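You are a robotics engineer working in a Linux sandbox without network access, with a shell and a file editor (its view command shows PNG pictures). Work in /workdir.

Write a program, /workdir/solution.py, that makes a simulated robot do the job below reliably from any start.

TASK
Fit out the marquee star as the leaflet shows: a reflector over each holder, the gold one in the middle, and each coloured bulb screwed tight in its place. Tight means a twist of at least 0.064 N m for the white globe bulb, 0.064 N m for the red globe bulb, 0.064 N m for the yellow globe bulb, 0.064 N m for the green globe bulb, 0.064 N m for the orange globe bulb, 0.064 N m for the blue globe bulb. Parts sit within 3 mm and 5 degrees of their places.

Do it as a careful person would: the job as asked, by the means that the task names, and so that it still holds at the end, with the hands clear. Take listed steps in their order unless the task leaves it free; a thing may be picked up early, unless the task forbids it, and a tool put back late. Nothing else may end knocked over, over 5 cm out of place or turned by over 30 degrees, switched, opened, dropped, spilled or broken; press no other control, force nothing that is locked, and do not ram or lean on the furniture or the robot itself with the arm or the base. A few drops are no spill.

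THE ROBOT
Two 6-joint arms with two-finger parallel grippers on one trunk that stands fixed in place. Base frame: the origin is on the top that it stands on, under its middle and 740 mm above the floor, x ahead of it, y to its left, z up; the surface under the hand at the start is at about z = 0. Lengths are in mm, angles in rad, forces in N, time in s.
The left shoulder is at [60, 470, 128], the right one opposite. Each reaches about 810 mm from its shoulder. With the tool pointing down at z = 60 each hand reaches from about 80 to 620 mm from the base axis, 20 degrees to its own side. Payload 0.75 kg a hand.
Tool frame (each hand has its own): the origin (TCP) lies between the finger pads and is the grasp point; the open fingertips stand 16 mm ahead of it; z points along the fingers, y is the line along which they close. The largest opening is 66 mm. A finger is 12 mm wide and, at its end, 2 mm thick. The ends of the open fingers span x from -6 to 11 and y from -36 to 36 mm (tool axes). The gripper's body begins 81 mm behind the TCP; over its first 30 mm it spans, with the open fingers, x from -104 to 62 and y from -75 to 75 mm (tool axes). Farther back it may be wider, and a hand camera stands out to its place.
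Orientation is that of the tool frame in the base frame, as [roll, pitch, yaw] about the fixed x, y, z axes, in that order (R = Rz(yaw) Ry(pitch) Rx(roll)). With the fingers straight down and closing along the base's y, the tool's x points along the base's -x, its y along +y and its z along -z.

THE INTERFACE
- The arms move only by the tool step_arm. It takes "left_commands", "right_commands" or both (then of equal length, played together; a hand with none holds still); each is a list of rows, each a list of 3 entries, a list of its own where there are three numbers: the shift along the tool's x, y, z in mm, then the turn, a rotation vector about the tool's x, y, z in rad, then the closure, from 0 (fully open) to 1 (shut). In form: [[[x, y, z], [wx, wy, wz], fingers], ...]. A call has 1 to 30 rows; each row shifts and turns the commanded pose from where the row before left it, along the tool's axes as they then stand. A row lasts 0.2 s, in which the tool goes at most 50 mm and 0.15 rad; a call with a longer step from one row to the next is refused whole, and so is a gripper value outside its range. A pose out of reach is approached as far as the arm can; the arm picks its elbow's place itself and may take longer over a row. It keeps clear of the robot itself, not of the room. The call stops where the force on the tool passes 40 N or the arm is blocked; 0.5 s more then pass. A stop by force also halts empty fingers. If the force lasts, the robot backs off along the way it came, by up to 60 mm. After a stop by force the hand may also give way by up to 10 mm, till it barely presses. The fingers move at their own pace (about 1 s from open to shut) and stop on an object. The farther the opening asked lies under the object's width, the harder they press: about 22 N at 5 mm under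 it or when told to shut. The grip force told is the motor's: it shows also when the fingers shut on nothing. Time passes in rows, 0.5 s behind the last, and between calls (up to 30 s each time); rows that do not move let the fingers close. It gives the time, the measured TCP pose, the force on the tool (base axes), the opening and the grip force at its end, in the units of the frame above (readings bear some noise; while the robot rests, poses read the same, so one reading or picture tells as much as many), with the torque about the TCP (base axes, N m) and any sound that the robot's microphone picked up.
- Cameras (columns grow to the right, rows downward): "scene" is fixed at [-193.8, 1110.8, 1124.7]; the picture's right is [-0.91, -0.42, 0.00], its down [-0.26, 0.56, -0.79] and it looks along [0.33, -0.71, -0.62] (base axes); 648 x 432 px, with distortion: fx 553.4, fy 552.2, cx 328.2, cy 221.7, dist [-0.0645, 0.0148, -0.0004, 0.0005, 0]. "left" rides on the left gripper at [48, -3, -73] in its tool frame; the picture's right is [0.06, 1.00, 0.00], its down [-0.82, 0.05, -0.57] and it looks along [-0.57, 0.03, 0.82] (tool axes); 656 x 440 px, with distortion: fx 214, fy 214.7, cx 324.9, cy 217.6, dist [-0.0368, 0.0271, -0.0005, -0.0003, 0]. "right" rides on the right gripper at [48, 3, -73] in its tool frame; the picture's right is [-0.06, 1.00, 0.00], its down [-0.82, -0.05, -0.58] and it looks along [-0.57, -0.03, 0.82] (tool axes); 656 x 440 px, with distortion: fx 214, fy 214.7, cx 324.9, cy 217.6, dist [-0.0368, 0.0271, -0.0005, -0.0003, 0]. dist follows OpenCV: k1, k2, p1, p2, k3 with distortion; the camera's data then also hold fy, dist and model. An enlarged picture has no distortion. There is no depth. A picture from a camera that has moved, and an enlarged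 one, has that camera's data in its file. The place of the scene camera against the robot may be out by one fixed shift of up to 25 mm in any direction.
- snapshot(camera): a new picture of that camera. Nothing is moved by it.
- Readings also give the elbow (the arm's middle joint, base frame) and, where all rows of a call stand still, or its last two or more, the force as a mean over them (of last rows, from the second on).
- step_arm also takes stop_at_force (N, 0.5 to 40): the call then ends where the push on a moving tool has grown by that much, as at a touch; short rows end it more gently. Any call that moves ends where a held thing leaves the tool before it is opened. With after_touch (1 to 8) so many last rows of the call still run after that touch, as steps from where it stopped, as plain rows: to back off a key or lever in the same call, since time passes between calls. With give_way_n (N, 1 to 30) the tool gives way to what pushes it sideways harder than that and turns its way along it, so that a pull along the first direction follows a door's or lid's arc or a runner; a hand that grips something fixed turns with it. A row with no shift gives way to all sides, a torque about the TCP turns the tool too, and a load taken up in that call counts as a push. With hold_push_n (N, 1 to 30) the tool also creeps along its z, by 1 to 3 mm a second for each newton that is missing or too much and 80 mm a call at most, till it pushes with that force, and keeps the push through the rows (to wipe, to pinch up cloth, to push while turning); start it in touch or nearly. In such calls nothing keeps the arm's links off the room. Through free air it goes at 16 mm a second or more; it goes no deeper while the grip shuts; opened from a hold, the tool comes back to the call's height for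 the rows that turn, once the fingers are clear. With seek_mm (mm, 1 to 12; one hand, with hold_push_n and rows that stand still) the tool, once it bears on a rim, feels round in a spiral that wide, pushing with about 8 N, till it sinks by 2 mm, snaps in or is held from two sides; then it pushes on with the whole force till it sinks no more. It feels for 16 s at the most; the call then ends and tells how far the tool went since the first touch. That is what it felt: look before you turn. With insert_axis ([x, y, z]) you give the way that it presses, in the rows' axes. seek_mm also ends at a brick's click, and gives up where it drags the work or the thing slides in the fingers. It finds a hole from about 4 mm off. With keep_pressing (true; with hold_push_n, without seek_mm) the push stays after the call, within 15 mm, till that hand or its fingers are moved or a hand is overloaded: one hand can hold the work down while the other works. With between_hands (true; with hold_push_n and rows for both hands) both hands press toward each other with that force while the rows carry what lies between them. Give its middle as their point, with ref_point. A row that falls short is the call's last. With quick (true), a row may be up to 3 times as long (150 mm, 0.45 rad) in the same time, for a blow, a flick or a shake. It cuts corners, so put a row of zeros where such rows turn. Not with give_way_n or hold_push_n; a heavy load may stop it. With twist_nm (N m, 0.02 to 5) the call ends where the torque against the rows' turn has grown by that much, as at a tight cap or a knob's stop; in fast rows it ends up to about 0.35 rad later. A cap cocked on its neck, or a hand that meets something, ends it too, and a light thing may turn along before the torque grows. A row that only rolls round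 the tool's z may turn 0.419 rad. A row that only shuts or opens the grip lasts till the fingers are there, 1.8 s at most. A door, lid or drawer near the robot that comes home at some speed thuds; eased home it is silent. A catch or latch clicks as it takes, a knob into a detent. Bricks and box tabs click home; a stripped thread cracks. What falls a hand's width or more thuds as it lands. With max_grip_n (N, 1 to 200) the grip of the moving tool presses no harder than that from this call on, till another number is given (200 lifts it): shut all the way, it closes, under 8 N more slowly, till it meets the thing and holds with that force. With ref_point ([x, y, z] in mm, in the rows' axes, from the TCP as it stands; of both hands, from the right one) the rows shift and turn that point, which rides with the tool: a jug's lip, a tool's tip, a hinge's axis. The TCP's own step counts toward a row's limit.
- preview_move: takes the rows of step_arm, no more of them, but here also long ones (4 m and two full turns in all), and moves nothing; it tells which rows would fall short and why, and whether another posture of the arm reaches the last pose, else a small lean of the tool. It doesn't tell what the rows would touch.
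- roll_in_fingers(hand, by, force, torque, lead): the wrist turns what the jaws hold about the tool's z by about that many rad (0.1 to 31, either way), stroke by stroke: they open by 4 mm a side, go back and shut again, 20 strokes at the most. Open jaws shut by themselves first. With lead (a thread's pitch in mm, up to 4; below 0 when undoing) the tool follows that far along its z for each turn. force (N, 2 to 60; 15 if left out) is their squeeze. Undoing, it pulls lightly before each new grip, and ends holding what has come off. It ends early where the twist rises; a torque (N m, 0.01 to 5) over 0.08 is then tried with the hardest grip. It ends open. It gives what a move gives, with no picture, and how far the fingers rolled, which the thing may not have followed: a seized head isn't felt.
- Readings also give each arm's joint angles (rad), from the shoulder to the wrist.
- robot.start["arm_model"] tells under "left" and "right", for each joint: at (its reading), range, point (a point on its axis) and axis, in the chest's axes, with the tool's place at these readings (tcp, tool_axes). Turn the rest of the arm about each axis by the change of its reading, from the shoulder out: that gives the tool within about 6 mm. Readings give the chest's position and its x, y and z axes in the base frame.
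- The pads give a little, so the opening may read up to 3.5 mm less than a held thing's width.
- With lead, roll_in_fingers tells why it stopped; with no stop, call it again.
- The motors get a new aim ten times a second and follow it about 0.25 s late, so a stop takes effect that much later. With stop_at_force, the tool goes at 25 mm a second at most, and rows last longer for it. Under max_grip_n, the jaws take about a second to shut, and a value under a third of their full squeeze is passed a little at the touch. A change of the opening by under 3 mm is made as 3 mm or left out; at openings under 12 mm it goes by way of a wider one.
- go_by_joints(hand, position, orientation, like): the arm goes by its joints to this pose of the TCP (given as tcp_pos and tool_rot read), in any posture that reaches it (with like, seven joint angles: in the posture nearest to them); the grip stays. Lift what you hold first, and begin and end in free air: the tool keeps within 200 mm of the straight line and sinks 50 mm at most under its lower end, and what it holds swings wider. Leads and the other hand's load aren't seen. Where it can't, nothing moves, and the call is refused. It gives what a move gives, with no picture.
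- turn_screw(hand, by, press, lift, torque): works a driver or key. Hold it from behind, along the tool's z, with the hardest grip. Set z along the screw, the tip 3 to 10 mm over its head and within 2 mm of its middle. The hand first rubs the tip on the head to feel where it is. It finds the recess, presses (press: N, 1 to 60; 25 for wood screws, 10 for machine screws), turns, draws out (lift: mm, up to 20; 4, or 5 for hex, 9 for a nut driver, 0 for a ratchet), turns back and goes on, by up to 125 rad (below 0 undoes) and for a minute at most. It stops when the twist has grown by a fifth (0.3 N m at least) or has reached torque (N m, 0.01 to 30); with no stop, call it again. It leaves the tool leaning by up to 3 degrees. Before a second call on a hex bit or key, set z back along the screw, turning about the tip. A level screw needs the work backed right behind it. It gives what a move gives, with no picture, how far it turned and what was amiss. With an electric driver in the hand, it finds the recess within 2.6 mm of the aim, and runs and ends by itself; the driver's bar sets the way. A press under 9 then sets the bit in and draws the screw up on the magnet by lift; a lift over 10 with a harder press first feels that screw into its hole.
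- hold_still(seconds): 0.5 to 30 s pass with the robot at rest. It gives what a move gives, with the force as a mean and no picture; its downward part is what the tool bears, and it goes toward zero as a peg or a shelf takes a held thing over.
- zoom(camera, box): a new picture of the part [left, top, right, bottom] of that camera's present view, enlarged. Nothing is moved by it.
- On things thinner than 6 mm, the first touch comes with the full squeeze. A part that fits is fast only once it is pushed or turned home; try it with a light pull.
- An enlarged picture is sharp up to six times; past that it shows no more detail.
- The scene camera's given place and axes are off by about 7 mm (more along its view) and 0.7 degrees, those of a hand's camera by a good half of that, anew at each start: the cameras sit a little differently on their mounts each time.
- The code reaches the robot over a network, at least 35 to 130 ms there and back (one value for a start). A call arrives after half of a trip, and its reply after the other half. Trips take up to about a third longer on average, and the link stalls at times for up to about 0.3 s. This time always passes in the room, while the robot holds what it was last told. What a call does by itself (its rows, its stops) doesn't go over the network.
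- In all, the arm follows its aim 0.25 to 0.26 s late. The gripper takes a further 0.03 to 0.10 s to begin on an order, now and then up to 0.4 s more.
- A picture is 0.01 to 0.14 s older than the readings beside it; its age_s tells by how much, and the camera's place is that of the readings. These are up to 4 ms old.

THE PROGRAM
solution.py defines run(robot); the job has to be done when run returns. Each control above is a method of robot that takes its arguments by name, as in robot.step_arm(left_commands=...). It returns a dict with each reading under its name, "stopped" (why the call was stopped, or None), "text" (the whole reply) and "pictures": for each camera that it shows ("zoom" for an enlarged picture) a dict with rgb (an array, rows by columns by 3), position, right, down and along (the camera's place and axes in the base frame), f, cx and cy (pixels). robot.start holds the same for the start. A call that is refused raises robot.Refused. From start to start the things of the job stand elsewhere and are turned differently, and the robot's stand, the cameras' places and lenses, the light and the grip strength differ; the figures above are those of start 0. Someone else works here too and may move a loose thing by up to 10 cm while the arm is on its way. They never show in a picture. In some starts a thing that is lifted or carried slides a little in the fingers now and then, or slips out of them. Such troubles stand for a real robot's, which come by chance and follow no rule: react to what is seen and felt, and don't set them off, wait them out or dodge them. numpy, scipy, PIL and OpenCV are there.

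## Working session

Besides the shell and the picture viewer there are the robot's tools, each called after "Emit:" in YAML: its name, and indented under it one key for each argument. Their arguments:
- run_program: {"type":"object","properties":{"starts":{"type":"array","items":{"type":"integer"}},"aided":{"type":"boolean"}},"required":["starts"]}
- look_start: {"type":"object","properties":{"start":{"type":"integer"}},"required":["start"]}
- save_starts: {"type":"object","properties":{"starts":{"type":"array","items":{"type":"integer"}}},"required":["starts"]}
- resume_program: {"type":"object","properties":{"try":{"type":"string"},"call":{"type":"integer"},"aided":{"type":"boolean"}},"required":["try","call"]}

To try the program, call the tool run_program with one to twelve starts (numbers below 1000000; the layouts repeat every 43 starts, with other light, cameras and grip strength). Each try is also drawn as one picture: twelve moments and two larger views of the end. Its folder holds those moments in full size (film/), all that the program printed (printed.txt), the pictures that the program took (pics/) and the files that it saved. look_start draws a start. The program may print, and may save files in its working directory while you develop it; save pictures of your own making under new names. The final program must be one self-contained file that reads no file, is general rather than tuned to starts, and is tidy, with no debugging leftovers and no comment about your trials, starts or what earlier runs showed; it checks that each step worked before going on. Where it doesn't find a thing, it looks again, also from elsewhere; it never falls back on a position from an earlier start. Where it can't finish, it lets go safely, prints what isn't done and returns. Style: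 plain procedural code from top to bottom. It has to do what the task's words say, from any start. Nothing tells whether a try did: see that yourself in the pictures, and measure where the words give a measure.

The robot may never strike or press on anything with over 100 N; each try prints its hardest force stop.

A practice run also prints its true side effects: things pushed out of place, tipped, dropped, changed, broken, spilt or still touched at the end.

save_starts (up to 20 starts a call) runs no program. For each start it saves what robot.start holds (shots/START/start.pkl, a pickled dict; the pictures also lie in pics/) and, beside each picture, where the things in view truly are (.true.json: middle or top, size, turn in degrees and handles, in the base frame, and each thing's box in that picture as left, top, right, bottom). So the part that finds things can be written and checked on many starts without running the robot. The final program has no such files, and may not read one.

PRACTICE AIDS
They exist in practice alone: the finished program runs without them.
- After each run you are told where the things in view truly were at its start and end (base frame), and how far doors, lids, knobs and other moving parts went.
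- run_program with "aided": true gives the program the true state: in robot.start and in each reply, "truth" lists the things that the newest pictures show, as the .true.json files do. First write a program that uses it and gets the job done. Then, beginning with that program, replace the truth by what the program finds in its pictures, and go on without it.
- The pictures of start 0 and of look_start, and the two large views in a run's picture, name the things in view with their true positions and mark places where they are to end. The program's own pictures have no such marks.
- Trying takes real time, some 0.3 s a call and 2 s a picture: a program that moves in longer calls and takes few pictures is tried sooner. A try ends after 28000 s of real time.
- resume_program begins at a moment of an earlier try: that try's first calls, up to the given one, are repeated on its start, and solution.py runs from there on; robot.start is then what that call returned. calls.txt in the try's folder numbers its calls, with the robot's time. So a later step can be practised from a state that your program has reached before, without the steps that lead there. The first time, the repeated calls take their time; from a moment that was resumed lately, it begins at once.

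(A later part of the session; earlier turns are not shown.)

View /workdir/pics/m.png

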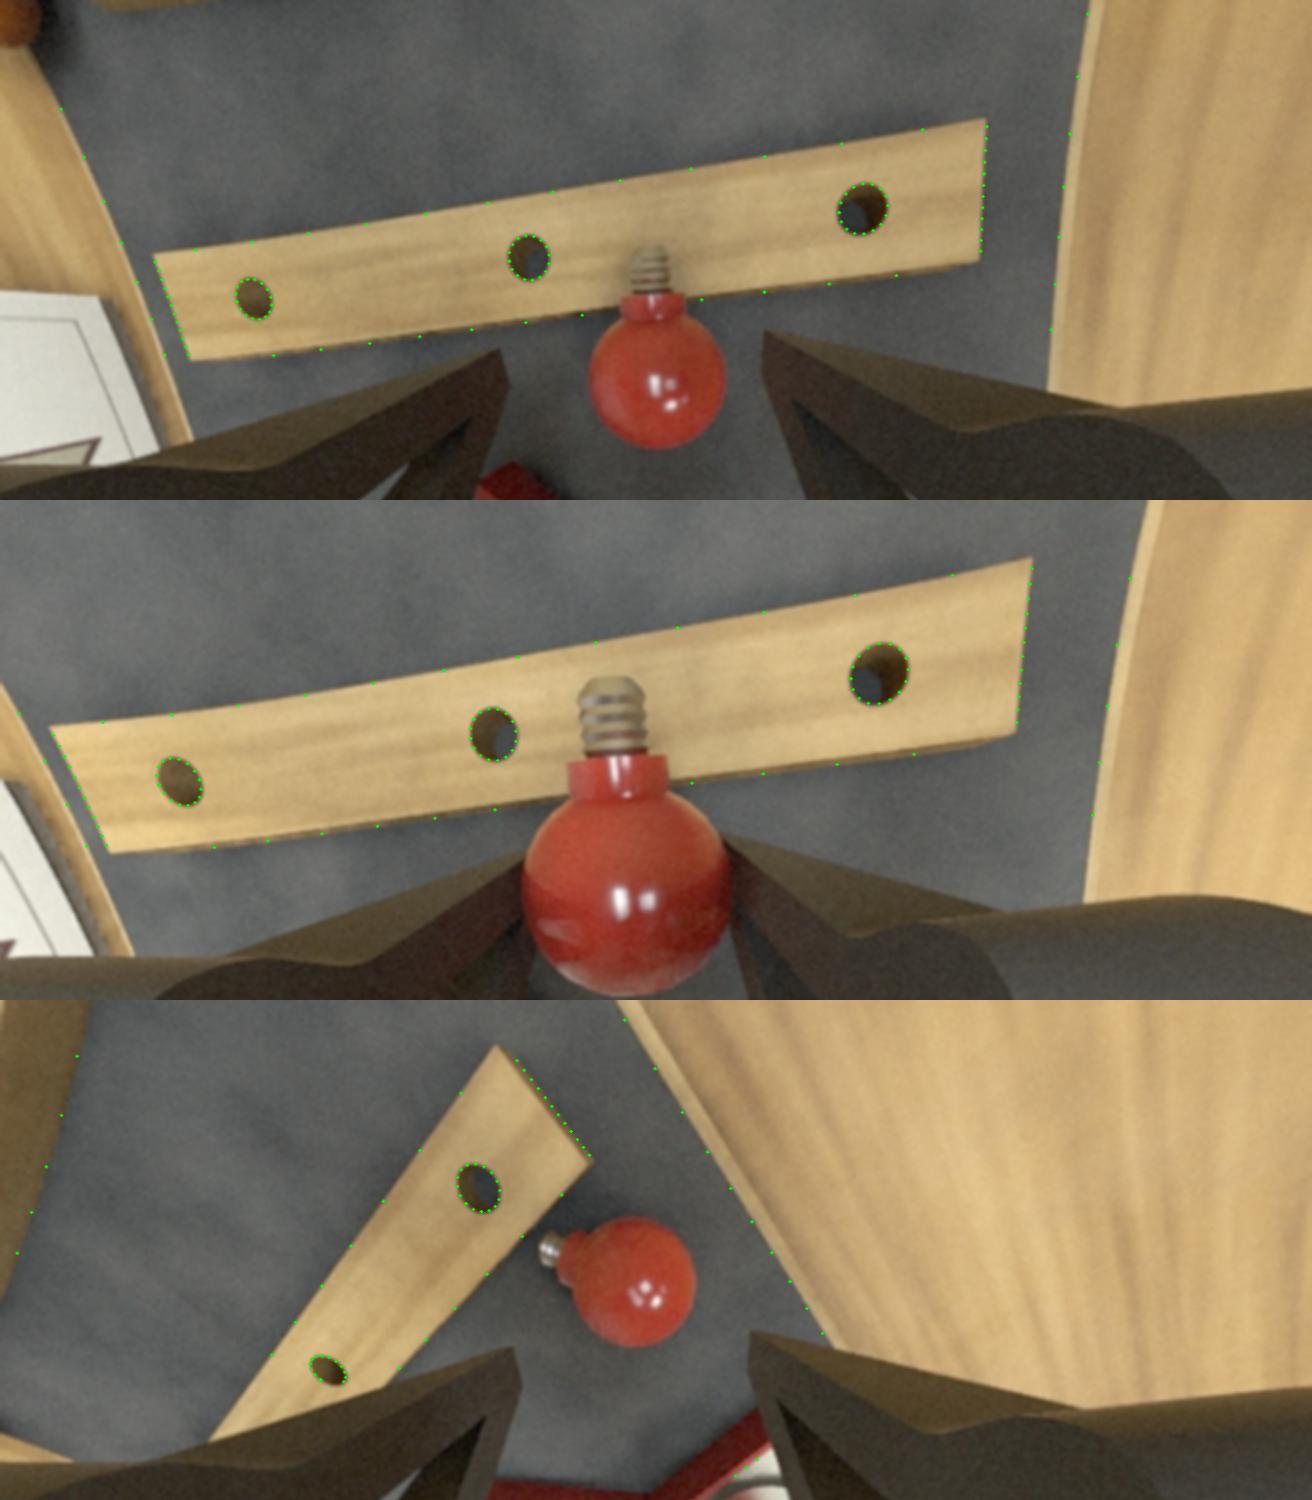

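```bash
cd /workdir && wc -l src/*.py && cat src/a_geometry.py
```

```text
  338 src/a_geometry.py
  394 src/b_camera.py
  246 src/c_things.py
  163 src/d_paths.py
  169 src/e_search.py
  302 src/f_handling.py
  210 src/g_bulbs.py
   72 src/h_main.py
 1894 total
import cv2
import numpy as np
from scipy import ndimage
from scipy.spatial.transform import Rotation

HANDS = ('left', 'right')
X, Y, Z = np.eye(3)
DEG = np.pi / 180
FIFTH = 72 * DEG


def require(condition, trouble):
    if not condition:
        raise RuntimeError(trouble)


# ---------------------------------------------------------------- geometry

def frame(position=(0, 0, 0), rotvec=(0, 0, 0)):
    pose = np.eye(4)
    pose[:3, :3] = cv2.Rodrigues(np.array(rotvec, float))[0]
    pose[:3, 3] = position
    return pose


def turn(axis, angle):
    return frame(rotvec=axis * angle)


def inverse(pose):
    return np.linalg.inv(pose)


def carry(pose, points):
    return np.asarray(points) @ pose[:3, :3].T + pose[:3, 3]


def rotvec_of(pose):
    return Rotation.from_matrix(pose[:3, :3]).as_rotvec()


def norm(vectors):
    return np.linalg.norm(vectors, axis=-1)


def unit(vectors):
    return vectors / (norm(vectors)[..., None] + 1e-12)


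def heading(angle):
    return np.stack([np.cos(angle), np.sin(angle), np.zeros_like(angle)], -1)


def angle_between(a, b):
    return np.arccos(np.clip(unit(a) @ unit(b), -1, 1))


def tilt_of(pose):
    return angle_between(pose[:3, 2], Z)


def raised(pose, height):
    return frame(Z * height) @ pose


def swing(a, b):
    """The shortest turn that takes direction a to direction b."""
    return turn(unit(np.cross(a, b)), angle_between(a, b))


def tool_pose(position, yaw=0.0, lean=0.0):
    """Fingers down; with lean > 0 they point toward the heading yaw and the camera dips."""
    return frame(position, Z * yaw) @ turn(Y, np.pi - lean)


def lines(starts, ends, count, margin=0.06):
    share = np.linspace(margin, 1 - margin, count)[:, None]
    return starts[:, None] * (1 - share) + ends[:, None] * share


# ---------------------------------------------------------------- the arms

SHOULDER = {'left': np.array([60, 470, 127.8]), 'right': np.array([60, -470, 127.8])}
UPPER_ARM, FOREARM, HAND_LENGTH = 305.87, 300.0, 199.8
OPEN = 66.0
LOWEST = np.array([-2.6, -1.3, 0.4, -2.2, 0.25, -2.97])
HIGHEST = np.array([2.6, 1.35, 2.75, 2.2, 2.12, 2.97])

# The joints are soft: how far an aim has to lead its joint against friction, how far the joint
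# sags per N m of load, and by how much its resting place scatters (rad).
STICTION = np.array([2.5, 19.0, 7.5, 1.2, 3.2, 3.0]) * 1e-3
SAG = np.array([2.95, 1.6, 14.0, 7.0]) * 1e-3
SCATTER = np.array([1.3, 2.5, 3.0, 1.8, 2.2, 2.2]) * 1e-3

# One estimate holds all that the pictures correct. Per arm: joint offsets, droop under gravity,
# base shift, tool shift and turn, and joint slack, which holds only near the present posture.
# Then x, y and yaw of the star and of the board.
OFFSET, DROOP, BASE, TOOL, SLACK = slice(0, 6), slice(6, 10), slice(10, 13), slice(13, 19), slice(19, 25)
ARM = {'left': slice(0, 25), 'right': slice(25, 50)}
STAR, BOARD = slice(50, 53), slice(53, 56)
SLACK_SPREAD = np.array([0.12, 0.12, 0.15, 0.3, 0.3, 0.3]) * DEG
ARM_SPREAD = np.r_[np.full(6, 2.5 * DEG), np.array([0.4, 0.5, 1.0, 1.0]) * DEG, np.full(3, 1.5),
                   np.full(3, 1.0), np.full(3, 0.4 * DEG), SLACK_SPREAD]

belief = {}
arms = {}


def other_hand(hand):
    return HANDS[hand == 'left']


def links(hand, q):
    """Frames of the shoulder, the elbow, the wrist and the tool."""
    shoulder = frame(SHOULDER[hand], Z * q[0]) @ turn(Y, q[1])
    elbow = shoulder @ frame(Z * UPPER_ARM, Y * q[2])
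    wrist = elbow @ frame(Z * FOREARM, Z * q[3]) @ turn(Y, q[4])
    return shoulder, elbow, wrist, wrist @ frame(Z * HAND_LENGTH, Z * q[5])


def joints_of(hand, pose):
    wrist = pose[:3, 3] - HAND_LENGTH * pose[:3, 2] - SHOULDER[hand]
    bend = np.arccos(np.clip((wrist @ wrist - UPPER_ARM ** 2 - FOREARM ** 2) / (2 * UPPER_ARM * FOREARM), -1, 1))
    yaw = np.arctan2(wrist[1], wrist[0])
    pitch = (np.arctan2(np.hypot(wrist[0], wrist[1]), wrist[2])
             - np.arctan2(FOREARM * np.sin(bend), UPPER_ARM + FOREARM * np.cos(bend)))
    rest = (turn(Z, yaw) @ turn(Y, pitch + bend))[:3, :3].T @ pose[:3, :3]
    return np.array([yaw, pitch, bend, np.arctan2(rest[1, 2], rest[0, 2]), np.arccos(np.clip(rest[2, 2], -1, 1)),
                     np.arctan2(rest[2, 1], -rest[2, 0])])


def gravity_torques(hand, q):
    """Rough load (N m) on the shoulder, elbow, forearm roll and wrist pitch."""
    shoulder, elbow, wrist, tool = links(hand, q)
    weights = np.array([carry(shoulder, Z * 150), carry(elbow, Z * 150), carry(tool, [-10, 0, -120])])
    joints = ((shoulder, 1, 0), (elbow, 1, 1), (elbow, 2, 2), (wrist, 1, 2))
    return np.array([0.009 * np.cross(link[:3, axis], Z) @ (weights[first:] - link[:3, 3]).sum(0)
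                     for link, axis, first in joints])


def joint_errors(errors, torques):
    total = errors[OFFSET] + errors[SLACK]
    total[1:5] += errors[DROOP] * torques
    return total


def true_pose(hand, q=None, state=None, torques=None):
    """Where the tool really is at the joint readings q."""
    q = arms[hand]['q'] if q is None else q
    errors = (belief['mean'] if state is None else state)[ARM[hand]]
    torques = gravity_torques(hand, q) if torques is None else torques
    tool = links(hand, q + joint_errors(errors, torques))[3]
    return frame(errors[BASE]) @ tool @ frame(*errors[TOOL].reshape(2, 3))


def readings_for(hand, pose):
    """The joint readings at which the tool really is at this pose."""
    errors = belief['mean'][ARM[hand]]
    q = joints_of(hand, frame(-errors[BASE]) @ pose @ inverse(frame(*errors[TOOL].reshape(2, 3))))
    return q - joint_errors(errors, gravity_torques(hand, q - errors[OFFSET]))


def joint_room(q):
    """How far a posture is from the limits and the singular postures; negative beyond them."""
    return np.minimum(q - LOWEST, HIGHEST - q).min()


def read_pose(reply, hand):
    return frame(reply[hand + '_tcp_pos'], Rotation.from_euler('xyz', reply[hand + '_tool_rot']).as_rotvec())


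def note(reply):
    """Takes over the readings of a reply. What is known of the slack fades as an arm travels."""
    for hand in HANDS:
        arm = arms[hand]
        q = joints_of(hand, read_pose(reply, hand))
        kept = np.exp(-np.abs(q - arm.get('q', q)) @ [2, 2, 2, 1, 1, 0.5])
        fade = np.ones(len(belief['mean']))
        fade[ARM[hand]][SLACK] = kept
        fresh = np.zeros(len(fade))
        fresh[ARM[hand]][SLACK] = (1 - kept ** 2) * SLACK_SPREAD ** 2
        belief['mean'] = belief['mean'] * fade
        belief['cov'] = belief['cov'] * np.outer(fade, fade) + np.diag(fresh)
        arm.update(q=q, reply=reply, width=reply[hand + '_grip_width'])
    return reply


def sag_at(hand, q):
    return arms[hand]['drag'][:, 0] - np.r_[0, SAG * gravity_torques(hand, q), 0]


def forget_aim(hand):
    """After a call that moved the aim by itself, the aim is taken to be where the arm is."""
    arm = arms[hand]
    arm['drag'][:, 0] = 0
    arm['aim'] = arm['q'] + sag_at(hand, arm['q'])
    arm['drag_cov'][:, 0, 0] += STICTION ** 2


def anchor(robot, hand):
    """Sets the arm's aim to a known pose; only in free air."""
    arm = arms[hand]
    forget_aim(hand)
    pose = links(hand, arm['aim'])[3]
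    note(robot.go_by_joints(hand=hand, position=pose[:3, 3].tolist(), like=list(arm['reply'][hand + '_joint angles']),
                            orientation=Rotation.from_matrix(pose[:3, :3]).as_euler('xyz').tolist()))


def pieces(hand, a, b, step):
    """The way between two postures, cut so that no piece shifts or turns the tool by too much."""
    postures = np.linspace(a, b, 5)
    poses = [links(hand, q)[3] for q in postures]
    moves = [inverse(p) @ r for p, r in zip(poses, poses[1:])]
    count = max(max(norm(m[:3, 3]) / step, norm(rotvec_of(m)) * 320 / step) for m in moves) * 4
    return np.linspace(a, b, int(count) + 2)[1:]


def send(robot, hand, aims, **options):
    """Sends joint aims as rows; returns why the arm was stopped, or None."""
    arm = arms[hand]
    aims = [q for a, b in zip([arm['aim']] + aims, aims) for q in pieces(hand, a, b, 45)]
    poses = [links(hand, q)[3] for q in [arm['aim']] + aims]
    moves = [inverse(a) @ b for a, b in zip(poses, poses[1:])]
    rows = [[move[:3, 3].tolist(), rotvec_of(move).tolist(), arm['closure']] for move in moves]
    arm['aim'] = aims[-1]
    for first in range(0, len(rows), 30):
        reply = note(robot.step_arm(**{hand + '_commands': rows[first:first + 30]}, **options))
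        if reply['stopped']:
            forget_aim(hand)
            return reply['stopped']
    return None


def drive(robot, hand, postures, step=35, learn=True, **options):
    """Takes the joints through these readings, each aim leading its joint by what sag and friction take."""
    arm = arms[hand]
    band = arm['drag'][:, 1].copy()
    q, aims = arm['q'], []
    lead = np.clip(arm['aim'] - q - sag_at(hand, q), -band, band)
    for posture in postures:
        for goal in pieces(hand, q, posture, step):
            lead = np.clip(lead + (goal - q) * band * 1500, -band, band)
            aims.append(goal + sag_at(hand, goal) + lead)
            q = goal
    distance = np.abs(q - arm['q']).sum()
    stopped = send(robot, hand, aims, **options)
    if learn and not stopped:
        if np.abs(q - arm['q']).max() > 0.1:
            forget_aim(hand)
        else:
            learn_drag(arm, lead / band, q - arm['q'], distance)
    return stopped


def learn_drag(arm, sense, shortfall, distance):
    """A small Kalman filter per joint for its remaining sag and its friction."""
    for j in range(6):
        cov = arm['drag_cov'][j]
        cov += np.diag([2.0 * min(distance + 0.15, 1.0), 0.03]) * SCATTER[j] ** 2
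        if abs(sense[j]) > 0.99:
            seen = np.array([1, sense[j]])
            gain = cov @ seen / (seen @ cov @ seen + SCATTER[j] ** 2)
            arm['drag'][j] += gain * shortfall[j]
            arm['drag'][j, 1] = np.clip(arm['drag'][j, 1], 0.6 * STICTION[j], 1.5 * STICTION[j])
            cov -= np.outer(gain, seen @ cov)


def slide(robot, hand, goal, step=12, **options):
    """Moves the tool in a straight line."""
    start = true_pose(hand)
    move = inverse(start) @ goal
    count = int(max(norm(move[:3, 3]) / step, norm(rotvec_of(move)) / 0.1)) + 1
    poses = [start @ frame(move[:3, 3] * s, rotvec_of(move) * s) for s in np.arange(1, count + 1) / count]
    return drive(robot, hand, [readings_for(hand, pose) for pose in poses], **options)


def miss(hand, goal, point=(0, 0, 0)):
    return carry(goal, point) - carry(true_pose(hand), point)


def final_steps(hand, goal, point):
    """The turns of the shoulder and of the wrist that take a point of the tool to its goal, and what each shifts."""
    q, here = arms[hand]['q'], carry(true_pose(hand), point)
    joints = np.eye(6)[[1, 3, 4]]
    slopes = np.array([(carry(true_pose(hand, q + 1e-3 * joint), point) - here) * 1e3 for joint in joints])
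    amounts = np.linalg.solve(slopes.T, carry(goal, point) - here)
    return amounts[0] * joints[0], amounts[1:] @ joints[1:], amounts[1:] @ slopes[1:]


def steer(robot, hand, goal, point, within):
    """Nudges the wrist until the shoulder alone will take a point to its goal; the joints give in small jerks."""
    for _ in range(10):
        _, wrist, shift = final_steps(hand, goal, point)
        if norm(shift) < within:
            return True
        wrist[np.abs(wrist) < 0.4 * np.abs(wrist).max()] = 0
        if send(robot, hand, [arms[hand]['aim'] + wrist * 0.8]):
            break
    return False


def sink(robot, hand, goal, point):
    """Turns the shoulder alone, so that a point of the tool comes to the height of its goal."""
    return send(robot, hand, [arms[hand]['aim'] + final_steps(hand, goal, point)[0]])


def settle(robot, hand, goal, point, within):
    """Corrects the place of a point that rides with the tool; tells whether it is there."""
    for _ in range(4):
        error = miss(hand, goal, point)
        if norm(error[:2]) > 5 or error[2] > 2.5:
            slide(robot, hand, goal)
        elif error[2] < -2.5:
            sink(robot, hand, goal, point)
        elif steer(robot, hand, frame(-Z * error[2]) @ goal, point, within) and abs(miss(hand, goal, point)[2]) < 3.5:
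            return True
    return False


def set_grip(robot, hand, width, **options):
    arms[hand]['closure'] = float(np.clip(1 - width / OPEN, 0, 1))
    note(robot.step_arm(**{hand + '_commands': [[[0, 0, 0], [0, 0, 0], arms[hand]['closure']]]}, **options))
    return arms[hand]['width']


def wake_arms(robot):
    belief['mean'] = np.zeros(56)
    belief['cov'] = np.diag(np.r_[ARM_SPREAD, ARM_SPREAD, [500, 500, 1] * 2] ** 2)
    for hand in HANDS:
        side = 1 if hand == 'right' else -1
        lens = Rotation.from_euler('xyz', [-35.12, 0, 90 + 3.4 * side], degrees=True).as_rotvec()
        arms[hand] = {'closure': 0.0, 'held': None, 'mount': frame([48, 3 * side, -73], lens),
                      'drag': np.stack([np.zeros(6), STICTION], 1),
                      'drag_cov': np.array([np.eye(2) * 0.02 * s ** 2 for s in STICTION])}
    note(robot.start)
    for hand in HANDS:
        anchor(robot, hand)
        arms[hand]['drag_cov'][:, 0, 0] = SCATTER ** 2
```

```bash
cd /workdir && cat src/b_camera.py
```

```text
# ---------------------------------------------------------------- pictures and edges

# The three edges that outline a finger, as corners in the tool frame with the gripper open.
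FINGER = np.array([[13.45, 47.35, -11.2], [8.4, 33.26, 16.7], [-1.6, 33.0, 15.7], [-20.27, 38.22, -35.2]])


def as_picture(data, hand, zoom=1.0):
    arm = arms[hand]
    return {'hand': hand, 'q': arm['q'], 'width': arm['width'], 'zoom': zoom,
            'rgb': cv2.GaussianBlur(data['rgb'].astype(np.float32), (0, 0), 0.6 + 0.1 * zoom) + 1,
            'f': np.array([data['f'], data.get('fy', data['f'])]), 'centre': np.array([data['cx'], data['cy']]) - 0.5,
            'dist': np.array(data.get('dist', np.zeros(5)), float), 'pose': true_pose(hand) @ arm['mount']}


def snap(robot, hand):
    return as_picture(robot.snapshot(camera=hand)['pictures'][hand], hand)


def enlarge(robot, picture, point, radius):
    """An enlarged picture of what lies within radius of a point of the picture just taken."""
    height, width = picture['rgb'].shape[:2]
    middle = np.nan_to_num(project(picture, point))
    half = np.clip(radius * picture['f'][0] / norm(point - picture['pose'][:3, 3]), 45, 160) * np.array([1.48, 1])
    middle = np.clip(middle, half, [width, height] - half)
    box = np.r_[middle - half, middle + half].round().astype(int).tolist()
    data = robot.zoom(camera=picture['hand'], box=box)['pictures']['zoom']
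    return as_picture(data, picture['hand'], data['f'] / picture['f'][0])


def project(picture, points, pose=None):
    """Pixels of points; NaN for those behind the camera or far outside its view."""
    pose = picture['pose'] if pose is None else pose
    local = (points - pose[:3, 3]) @ pose[:3, :3]
    depth = np.where(local[..., 2] > 0.4 * norm(local), local[..., 2], np.nan)
    x, y = local[..., 0] / depth, local[..., 1] / depth
    k1, k2, p1, p2 = picture['dist'][:4]
    r2 = x * x + y * y
    radial = 1 + r2 * (k1 + r2 * k2)
    return np.stack([x * radial + 2 * p1 * x * y + p2 * (r2 + 2 * x * x),
                     y * radial + p1 * (r2 + 2 * y * y) + 2 * p2 * x * y], -1) * picture['f'] + picture['centre']


def sample(image, pixels):
    flat = np.nan_to_num(pixels, nan=-9).reshape(-1, 2).astype(np.float32)
    padded = np.resize(flat, (len(flat) // 1000 + 1, 1000, 2))
    values = cv2.remap(image, padded, None, cv2.INTER_LINEAR, borderMode=cv2.BORDER_REPLICATE)
    return values.reshape(-1, *image.shape[2:])[:len(flat)].reshape(pixels.shape[:-1] + image.shape[2:])


def finger_corners(width):
    corners = FINGER - Y * (OPEN - min(width, OPEN)) / 2
    return np.array([corners, corners[::-1] * [1, -1, 1]])


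def clear_view(picture):
    """A mask of the pixels that the hand's own fingers do not cover."""
    if 'clear' not in picture:
        mask = np.ones(picture['rgb'].shape[:2], np.uint8)
        right, left = project(picture, finger_corners(picture['width']), arms[picture['hand']]['mount'])
        for (far, tip, heel, low), side in ((right, 1), (left[::-1], -1)):
            outline = [far, tip, heel, low + 3 * (low - heel), [side * 9000, 9000], [side * 9000, far[1] - 150]]
            cv2.fillPoly(mask, [np.int32(outline)], 0)
        mask[[0, -1]] = mask[:, [0, -1]] = 0
        picture['clear'] = cv2.erode(mask, np.ones((3, 3), np.uint8), iterations=int(2 + picture['zoom']))
    return picture['clear']


def in_view(picture, pixels):
    return sample(clear_view(picture), pixels) > 0


def is_white(rgb):
    return (rgb.min(-1) > 0.55 * rgb.max(-1)) & (rgb[..., 1] > 80)


def is_red(rgb):
    return (rgb[..., 0] > 1.6 * rgb[..., 1]) & (rgb[..., 1] < 1.6 * rgb[..., 2]) & (rgb[..., 0] > 35)


def is_wood(rgb):
    return (rgb[..., 0] > 1.45 * rgb[..., 2]) & (rgb[..., 0] < 1.8 * rgb[..., 1]) & (rgb[..., 1] > 1.1 * rgb[..., 2])


def is_mat(rgb):
    return (rgb[..., 0] < 1.25 * rgb[..., 2]) & (rgb[..., 2] < 1.6 * rgb[..., 0]) & (rgb.max(-1) < 150)


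# Kinds of edge: from the colours inside and outside and the slope across, its strength and whether it is one.
def star_edge(inner, outer, slope):
    return -slope[..., 1], is_white(inner) & is_red(outer)


def holder_edge(inner, outer, slope):
    return slope[..., 0], (inner.max(-1) < 70) & (outer[..., 0] > 2 * inner[..., 0]) & ~is_red(inner)


def mat_edge(inner, outer, slope):
    return slope[..., 0], is_mat(inner) & is_wood(outer)


def rack_edge(inner, outer, slope):
    return -slope[..., 0], is_wood(inner) & is_mat(outer)


def hole_edge(inner, outer, slope):
    return slope[..., 0], is_wood(outer) & (inner[..., 0] < 0.75 * outer[..., 0])


def finger_edge(inner, outer, slope):
    return slope.mean(-1), inner.max(-1) < 110


def any_edge(inner, outer, slope):
    return norm(slope) / 1.7, True


def curve_normals(pixels):
    """Outward normals of curves that run counter-clockwise round their inside."""
    along = np.gradient(pixels, axis=-2)
    return unit(np.stack([-along[..., 1], along[..., 0]], -1))


def find_edges(picture, kind, pixels, normals, reach):
    """For each pixel, how far along its normal the edge lies; NaN where there is none."""
    side = int(4 + picture['zoom'])
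    count = int(2 * reach) + 1
    steps = np.arange(-count - side, count + side + 1) * 0.5
    places = pixels[:, None] + steps[:, None] * normals[:, None]
    profile = ndimage.gaussian_filter1d(sample(picture['rgb'], places), 1.0, axis=1)
    slope = np.gradient(profile, 0.5, axis=1)[:, side:-side]
    strength, fitting = kind(profile[:, :-2 * side], profile[:, 2 * side:], slope)
    if kind is not finger_edge:
        fitting = fitting & in_view(picture, places[:, side:-side])
    before, here, after = strength[:, :-2], strength[:, 1:-1], strength[:, 2:]
    steps = steps[side + 1:-side - 1]
    peaks = (here > before) & (here >= after) & (here > 2.0) & fitting[:, 1:-1]
    scores = peaks * np.sqrt(np.abs(here)) * np.exp(-(steps / reach) ** 2)
    best = np.arange(len(pixels)), scores.argmax(1)
    fine = 0.25 * (before - after)[best] / np.minimum((before - 2 * here + after)[best], -1e-6)
    return np.where(scores[best] > 0, steps[best[1]] + fine, np.nan)


def fit_edges(model, mean, cov, reaches, start=None):
    """Moves a model's curves onto the edges in its pictures, held back by a prior.

    model(x) lists (picture, kind of edge, curves in pixels). Returns x, its covariance and,
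    per entry, how many points lie on an edge and how many are in view."""
    values, vectors = np.linalg.eigh(cov)
    root = vectors * np.sqrt(np.maximum(values, 1e-14))
    v = np.zeros(len(mean)) if start is None else np.linalg.solve(root, start - mean)

    def all_pixels(entries):
        return np.concatenate([curves.reshape(-1, 2) for _, _, curves in entries])

    for reach in reaches:
        entries = model(mean + root @ v)
        normals = [curve_normals(curves).reshape(-1, 2) for _, _, curves in entries]
        gaps, scales, shown = [], [], []
        for (picture, kind, curves), normal in zip(entries, normals):
            pixels, scale = curves.reshape(-1, 2), picture['zoom'] ** (0.5 if reach < 3 else 1)
            seen = np.isfinite(normal[:, 0]) & (kind is finger_edge or in_view(picture, pixels))
            gap = np.full(len(pixels), np.nan)
            if seen.any():
                gap[seen] = find_edges(picture, kind, pixels[seen], normal[seen], reach * scale)
            gaps.append(gap)
            scales.append(np.full(len(gap), scale))
            shown.append(seen.sum())
        here, normals, scales = all_pixels(entries), np.concatenate(normals), np.concatenate(scales)
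        slopes = np.stack([((all_pixels(model(mean + root @ v + 1e-4 * column)) - here) * normals).sum(1) * 1e4
                           for column in root.T], 1) / scales[:, None]
        gap = np.concatenate(gaps) / scales
        used = np.isfinite(gap) & np.isfinite(slopes).all(1)
        gap, slopes, step = np.where(used, gap, 0), np.where(used[:, None], slopes, 0), np.zeros(len(v))
        for spread in reach * np.array([1.0, 0.5, 0.3, 0.2, 0.2]):
            weights = used / (1 + ((gap - slopes @ step) / spread) ** 2) ** 1.5 / (2 * spread) ** 2
            information = slopes.T @ (slopes * weights[:, None]) + np.eye(len(v))
            step = np.linalg.solve(information, slopes.T @ (weights * gap) - v)
        v = v + step
    close = np.split(used & (np.abs(gap - slopes @ step) < 0.7), np.cumsum([len(g) for g in gaps])[:-1])
    counts = np.array([[part.sum() for part in close], shown]).T
    return mean + root @ v, root @ np.linalg.inv(information) @ root.T, counts


def calibrate_mount(hand, pictures):
    """Finds where the camera sits on the gripper from the outline of the open fingers."""
    picture = dict(pictures[0], rgb=np.max([p['rgb'] for p in pictures], 0))
    corners = finger_corners(OPEN)
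    edges = lines(corners[:, :-1].reshape(-1, 3), corners[:, 1:].reshape(-1, 3), 12, 0.15)
    mount = arms[hand]['mount']
    normals = curve_normals(project(picture, edges, mount))
    shifts = np.mgrid[-14:15, -14:15, -14:15:2].reshape(3, -1).T
    pixels = project(picture, edges[:, ::2] - shifts[:, None, None], mount)
    light = ndimage.gaussian_filter(np.log(picture['rgb'].mean(2) + 15), 1.3)
    contrast = sample(light, pixels + 2 * normals[:, ::2]) - sample(light, pixels - 2 * normals[:, ::2])
    start = np.r_[shifts[np.clip(contrast, -0.3, 0.5).sum((1, 2)).argmax()], 0, 0, 0]

    def moved(x):
        return frame(x[:3]) @ mount @ frame(rotvec=x[3:])

    x, _, counts = fit_edges(lambda x: [(picture, finger_edge, project(picture, edges, moved(x)))], np.zeros(6),
                             np.diag(np.r_[[6.0] * 3, [0.35 * DEG] * 3] ** 2), (4, 2.5, 1.5, 1.5), start)
    arms[hand]['mount'] = moved(x)
    for picture in pictures:
        picture.pop('clear', None)
    return counts[0, 0] > 0.5 * counts[0, 1]


# ---------------------------------------------------------------- the star and the board

FACE_Z, RIM_Z, HOLDER_Z, MAT_Z, RACK_Z = 36.8, 40.7, 51.7, 11.2, 26.0
HOLDER_RADIUS, RACK_HOLE_RADIUS = 9.8, 6.3

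# In the star's frame x points to the hanger. Holder 0 is the middle one, the others run counter-clockwise.
STAR_CORNERS = heading(np.arange(10) * 36 * DEG) * np.array([146.0, 74.0] * 5)[:, None]
HOLDERS = np.vstack([np.zeros(3), heading(np.arange(5) * FIFTH) * 81.8]) + Z * HOLDER_Z
HANGER = X * 158
COLOURS = ('white', 'red', 'yellow', 'green', 'orange', 'blue')

SQUARE = np.array([[1, -1, 0], [1, 1, 0], [-1, 1, 0], [-1, -1, 0]])
BOARD_FROM_STAR = np.array([21.7, 0, 0])
MAT_HALF, RACK_HALF = np.array([154, 364, 0]), np.array([124.7, 16.75, 0])
RACKS = np.array([[0, -214.7, 0], [0, -319.7, 0]])
RACK_HOLES = (RACKS[:, None] + np.outer([-95, 0, 95], X)).reshape(-1, 3) + Z * RACK_Z
CIRCLE, RING = heading(np.linspace(0, 2 * np.pi, 17)), heading(np.linspace(0, 2 * np.pi, 29))

# The parts: each a dict with kind, colour, pose (its z is the part's axis) and seat, its pose on the star or None.
things = []


def is_seated(thing):
    return thing['kind'] == 'reflector' and thing['seat'] is not None


def placed(part, state=None):
    x, y, yaw = (belief['mean'] if state is None else state)[part]
    return frame([x, y, 0], Z * yaw)


def wall_edges(corners, eye, z_from_inside, z_from_outside, count):
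    """The outline of a low wall: its foot or its top, by the side that the camera is on."""
    ends = np.roll(corners, -1, 0)
    inside = np.cross(ends - corners, eye - corners)[:, 2] > 0
    return lines(corners, ends, count) + np.where(inside, z_from_inside, z_from_outside)[:, None, None] * Z


def landmarks(eye, state):
    """The kinds of edge of the star, of its reflectors and of the board, each with its curves."""
    star, board = placed(STAR, state), placed(BOARD, state)
    over_star, over_board = carry(inverse(star), eye), carry(inverse(board), eye)
    away = HOLDERS - over_star
    far_halves = heading(np.arctan2(away[:, 1], away[:, 0])[:, None] + np.linspace(-1.6, 1.6, 13))
    rims = [carry(thing['seat'], RING * radius) for thing in things if is_seated(thing) for radius in (RIM_OUTER, RIM_INNER)]
    racks = [wall_edges(rack + SQUARE * RACK_HALF, over_board, RACK_Z, MAT_Z, 12) for rack in RACKS]
    of_star = ((star_edge, wall_edges(STAR_CORNERS, over_star, FACE_Z, RIM_Z, 16)),
               (holder_edge, HOLDERS[:, None] + HOLDER_RADIUS * far_halves),
               (any_edge, np.reshape(rims, (-1, len(RING), 3))))
    of_board = ((mat_edge, wall_edges(SQUARE * MAT_HALF, over_board, MAT_Z, MAT_Z, 50)),
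                (rack_edge, np.concatenate(racks)), (hole_edge, RACK_HOLES[:, None] + RACK_HOLE_RADIUS * CIRCLE))
    for _, curves in of_star:
        curves[unit(over_star - curves)[..., 2] < 0.25] = np.nan
    return ([(kind, carry(star, curves)) for kind, curves in of_star]
            + [(kind, carry(board, curves)) for kind, curves in of_board])


def without_things(picture, hide):
    """The picture with those things masked out as well."""
    mask = clear_view(picture).copy()
    for thing in hide:
        for points in body_of(thing):
            pixels = project(picture, carry(thing['pose'], points))
            if np.isfinite(pixels).all():
                cv2.fillConvexPoly(mask, cv2.convexHull(np.int32(pixels.round())), 0)
    return dict(picture, clear=mask)


def masked_for(picture):
    """For each kind of landmark, the picture without the things that hide it."""
    bare, over_reflectors = (without_things(picture, [t for t in things if not (keep and is_seated(t))]) for keep in (0, 1))
    return [bare, over_reflectors, over_reflectors, bare, bare, bare]


def camera_pose(picture, state=None):
    return true_pose(picture['hand'], picture['q'], state) @ arms[picture['hand']]['mount']


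def fit_landmarks(picture, start, star_spread, reaches):
    """The estimate that fits a picture best, searched from a start; and the counts of edge points."""
    hand, masked = picture['hand'], masked_for(picture)
    cov = belief['cov'].copy()
    cov[ARM[hand], ARM[hand]][SLACK, SLACK] += np.diag(SLACK_SPREAD ** 2) * 0.2
    cov[STAR, STAR] += np.diag([star_spread, star_spread, star_spread / 130]) ** 2
    free = np.r_[ARM[hand], STAR, BOARD]
    prior = cov[np.ix_(free, free)]

    def model(x):
        state = belief['mean'].copy()
        state[free] = x
        camera = camera_pose(picture, state)
        return [(shown, kind, project(shown, curves, camera))
                for shown, (kind, curves) in zip(masked, landmarks(camera[:3, 3], state))]

    rough = fit_edges(lambda x: [entry for entry in model(x) if entry[1] is not any_edge],
                      belief['mean'][free], prior, reaches, start[free])[0] if reaches else start[free]
    x, posterior, counts = fit_edges(model, belief['mean'][free], prior, (2.5, 1.5), rough)
    gain = np.linalg.solve(prior, cov[free]).T
    cov -= gain @ (prior - posterior) @ gain.T
    return {'mean': belief['mean'] + gain @ (x - belief['mean'][free]), 'cov': (cov + cov.T) / 2}, counts


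def nudged_star(picture, state):
    """The state with the star shifted and turned a little, to where its edges suit a picture best."""
    camera, masked = camera_pose(picture, state), masked_for(picture)
    shifts, best = spots_round(np.zeros(3), 12, 1.5), (-np.inf,)
    for yaw in np.arange(-4, 5, 2) * DEG:
        turned = state.copy()
        turned[STAR] += Z * yaw
        score = sum(evidence(shown, project(shown, curves + shifts[:, None, None], camera), 1.3)
                    for shown, (_, curves) in zip(masked[:3], landmarks(camera[:3, 3], turned)))
        turned[STAR] += shifts[score.argmax()]
        best = max(best, (score.max(), turned), key=lambda entry: entry[0])
    return best[1]


def locate(picture):
    """Corrects the estimate by the landmarks in a picture; where the star's do not fit, it may have been pushed."""
    estimate, counts = fit_landmarks(picture, belief['mean'], 0.1, (9, 4))
    found, shown = counts[:3].sum(0)
    if shown > 40 and found < 0.6 * shown:
        other, more = fit_landmarks(picture, nudged_star(picture, estimate['mean']), 6, ())
        if more[:3, 0].sum() > 1.2 * found + 8 and more[:, 0].sum() > counts[:, 0].sum() + 8:
            say('star moved', other['mean'][STAR] - belief['mean'][STAR], counts[:3].ravel(), more[:3].ravel())  # DEV
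            estimate, counts = other, more
    belief.update(estimate)
    picture['pose'] = camera_pose(picture)
    return counts


def search_star(picture):
    """The x, y and yaw (but for fifths of a turn) at which a white star with a red rim fits best."""
    cell, corner = 3.0, np.array([-50.0, -600.0])
    ground = np.dstack([*(np.mgrid[:300, :400] * cell + corner[:, None, None]), np.full((300, 400), FACE_Z)])
    pixels = project(picture, ground)
    colours, seen = sample(picture['rgb'], pixels), in_view(picture, pixels)
    white, red = np.float32(is_white(colours) & seen), np.float32(is_red(colours) & seen)
    best = (-np.inf,)
    for yaw in np.arange(0, 72, 4) * DEG:
        shape = np.zeros((121, 121), np.uint8)
        cv2.fillPoly(shape, [np.int32(carry(turn(Z, yaw), STAR_CORNERS)[:, 1::-1] / cell + 60.5)], 1)
        rim = np.float32(cv2.dilate(shape, np.ones((3, 3), np.uint8), iterations=4) - shape)
        score = cv2.filter2D(white, -1, shape - 2 * rim) + cv2.filter2D(red, -1, rim - shape)
        at = np.unravel_index(score.argmax(), score.shape)
        best = max(best, (score[at], *(np.array(at) * cell + corner), yaw))
    return np.array(best[1:])


def catch_star(picture):
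    """Searches a whole picture for the star; tells whether it is there."""
    picture['pose'] = camera_pose(picture)
    start = belief['mean'].copy()
    start[STAR] = search_star(picture)
    start[STAR][2] += np.round((belief['mean'][STAR][2] - start[STAR][2]) / FIFTH) * FIFTH
    estimate, counts = fit_landmarks(picture, start, 40 if 'board' not in belief or True else 0, (20, 10, 5))
    if counts[0, 0] < max(70, 0.7 * counts[0, 1]):
        return False
    belief.update(estimate)
    return True


def find_hanger(picture):
    """Turns the star's frame to the point with the hanger's black mark; tells whether the picture shows it."""
    spots = np.array([[r, side, FACE_Z] for r in (120, 124, 128, 132) for side in (-1.5, 1.5)])
    pixels = project(picture, np.array([carry(placed(STAR) @ turn(Z, k * FIFTH), spots) for k in range(5)]))
    light = np.log(sample(picture['rgb'], pixels)[..., 1]).mean(1)
    light[~in_view(picture, pixels).all(1)] = np.inf
    darkest, second, _, fourth, _ = np.sort(light)
    if np.isinf(fourth) or second - darkest < 0.3:
        return False
    belief['mean'][STAR][2] += light.argmin() * FIFTH
    return True


def doubt_star(shift):
    """Allows for the star having been pushed along by about so many mm."""
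    belief['cov'][STAR, STAR] += np.diag([shift, shift, shift / 150]) ** 2


def expect_board():
    """Looks for the board under the star from now on."""
    belief['mean'][BOARD] = belief['mean'][STAR] + placed(STAR)[:3, :3] @ BOARD_FROM_STAR
    belief['cov'][BOARD] = belief['cov'][STAR]
    belief['cov'][:, BOARD] = belief['cov'][:, STAR]
    belief['cov'][BOARD, BOARD] += np.diag([10, 10, 0.03]) ** 2
```

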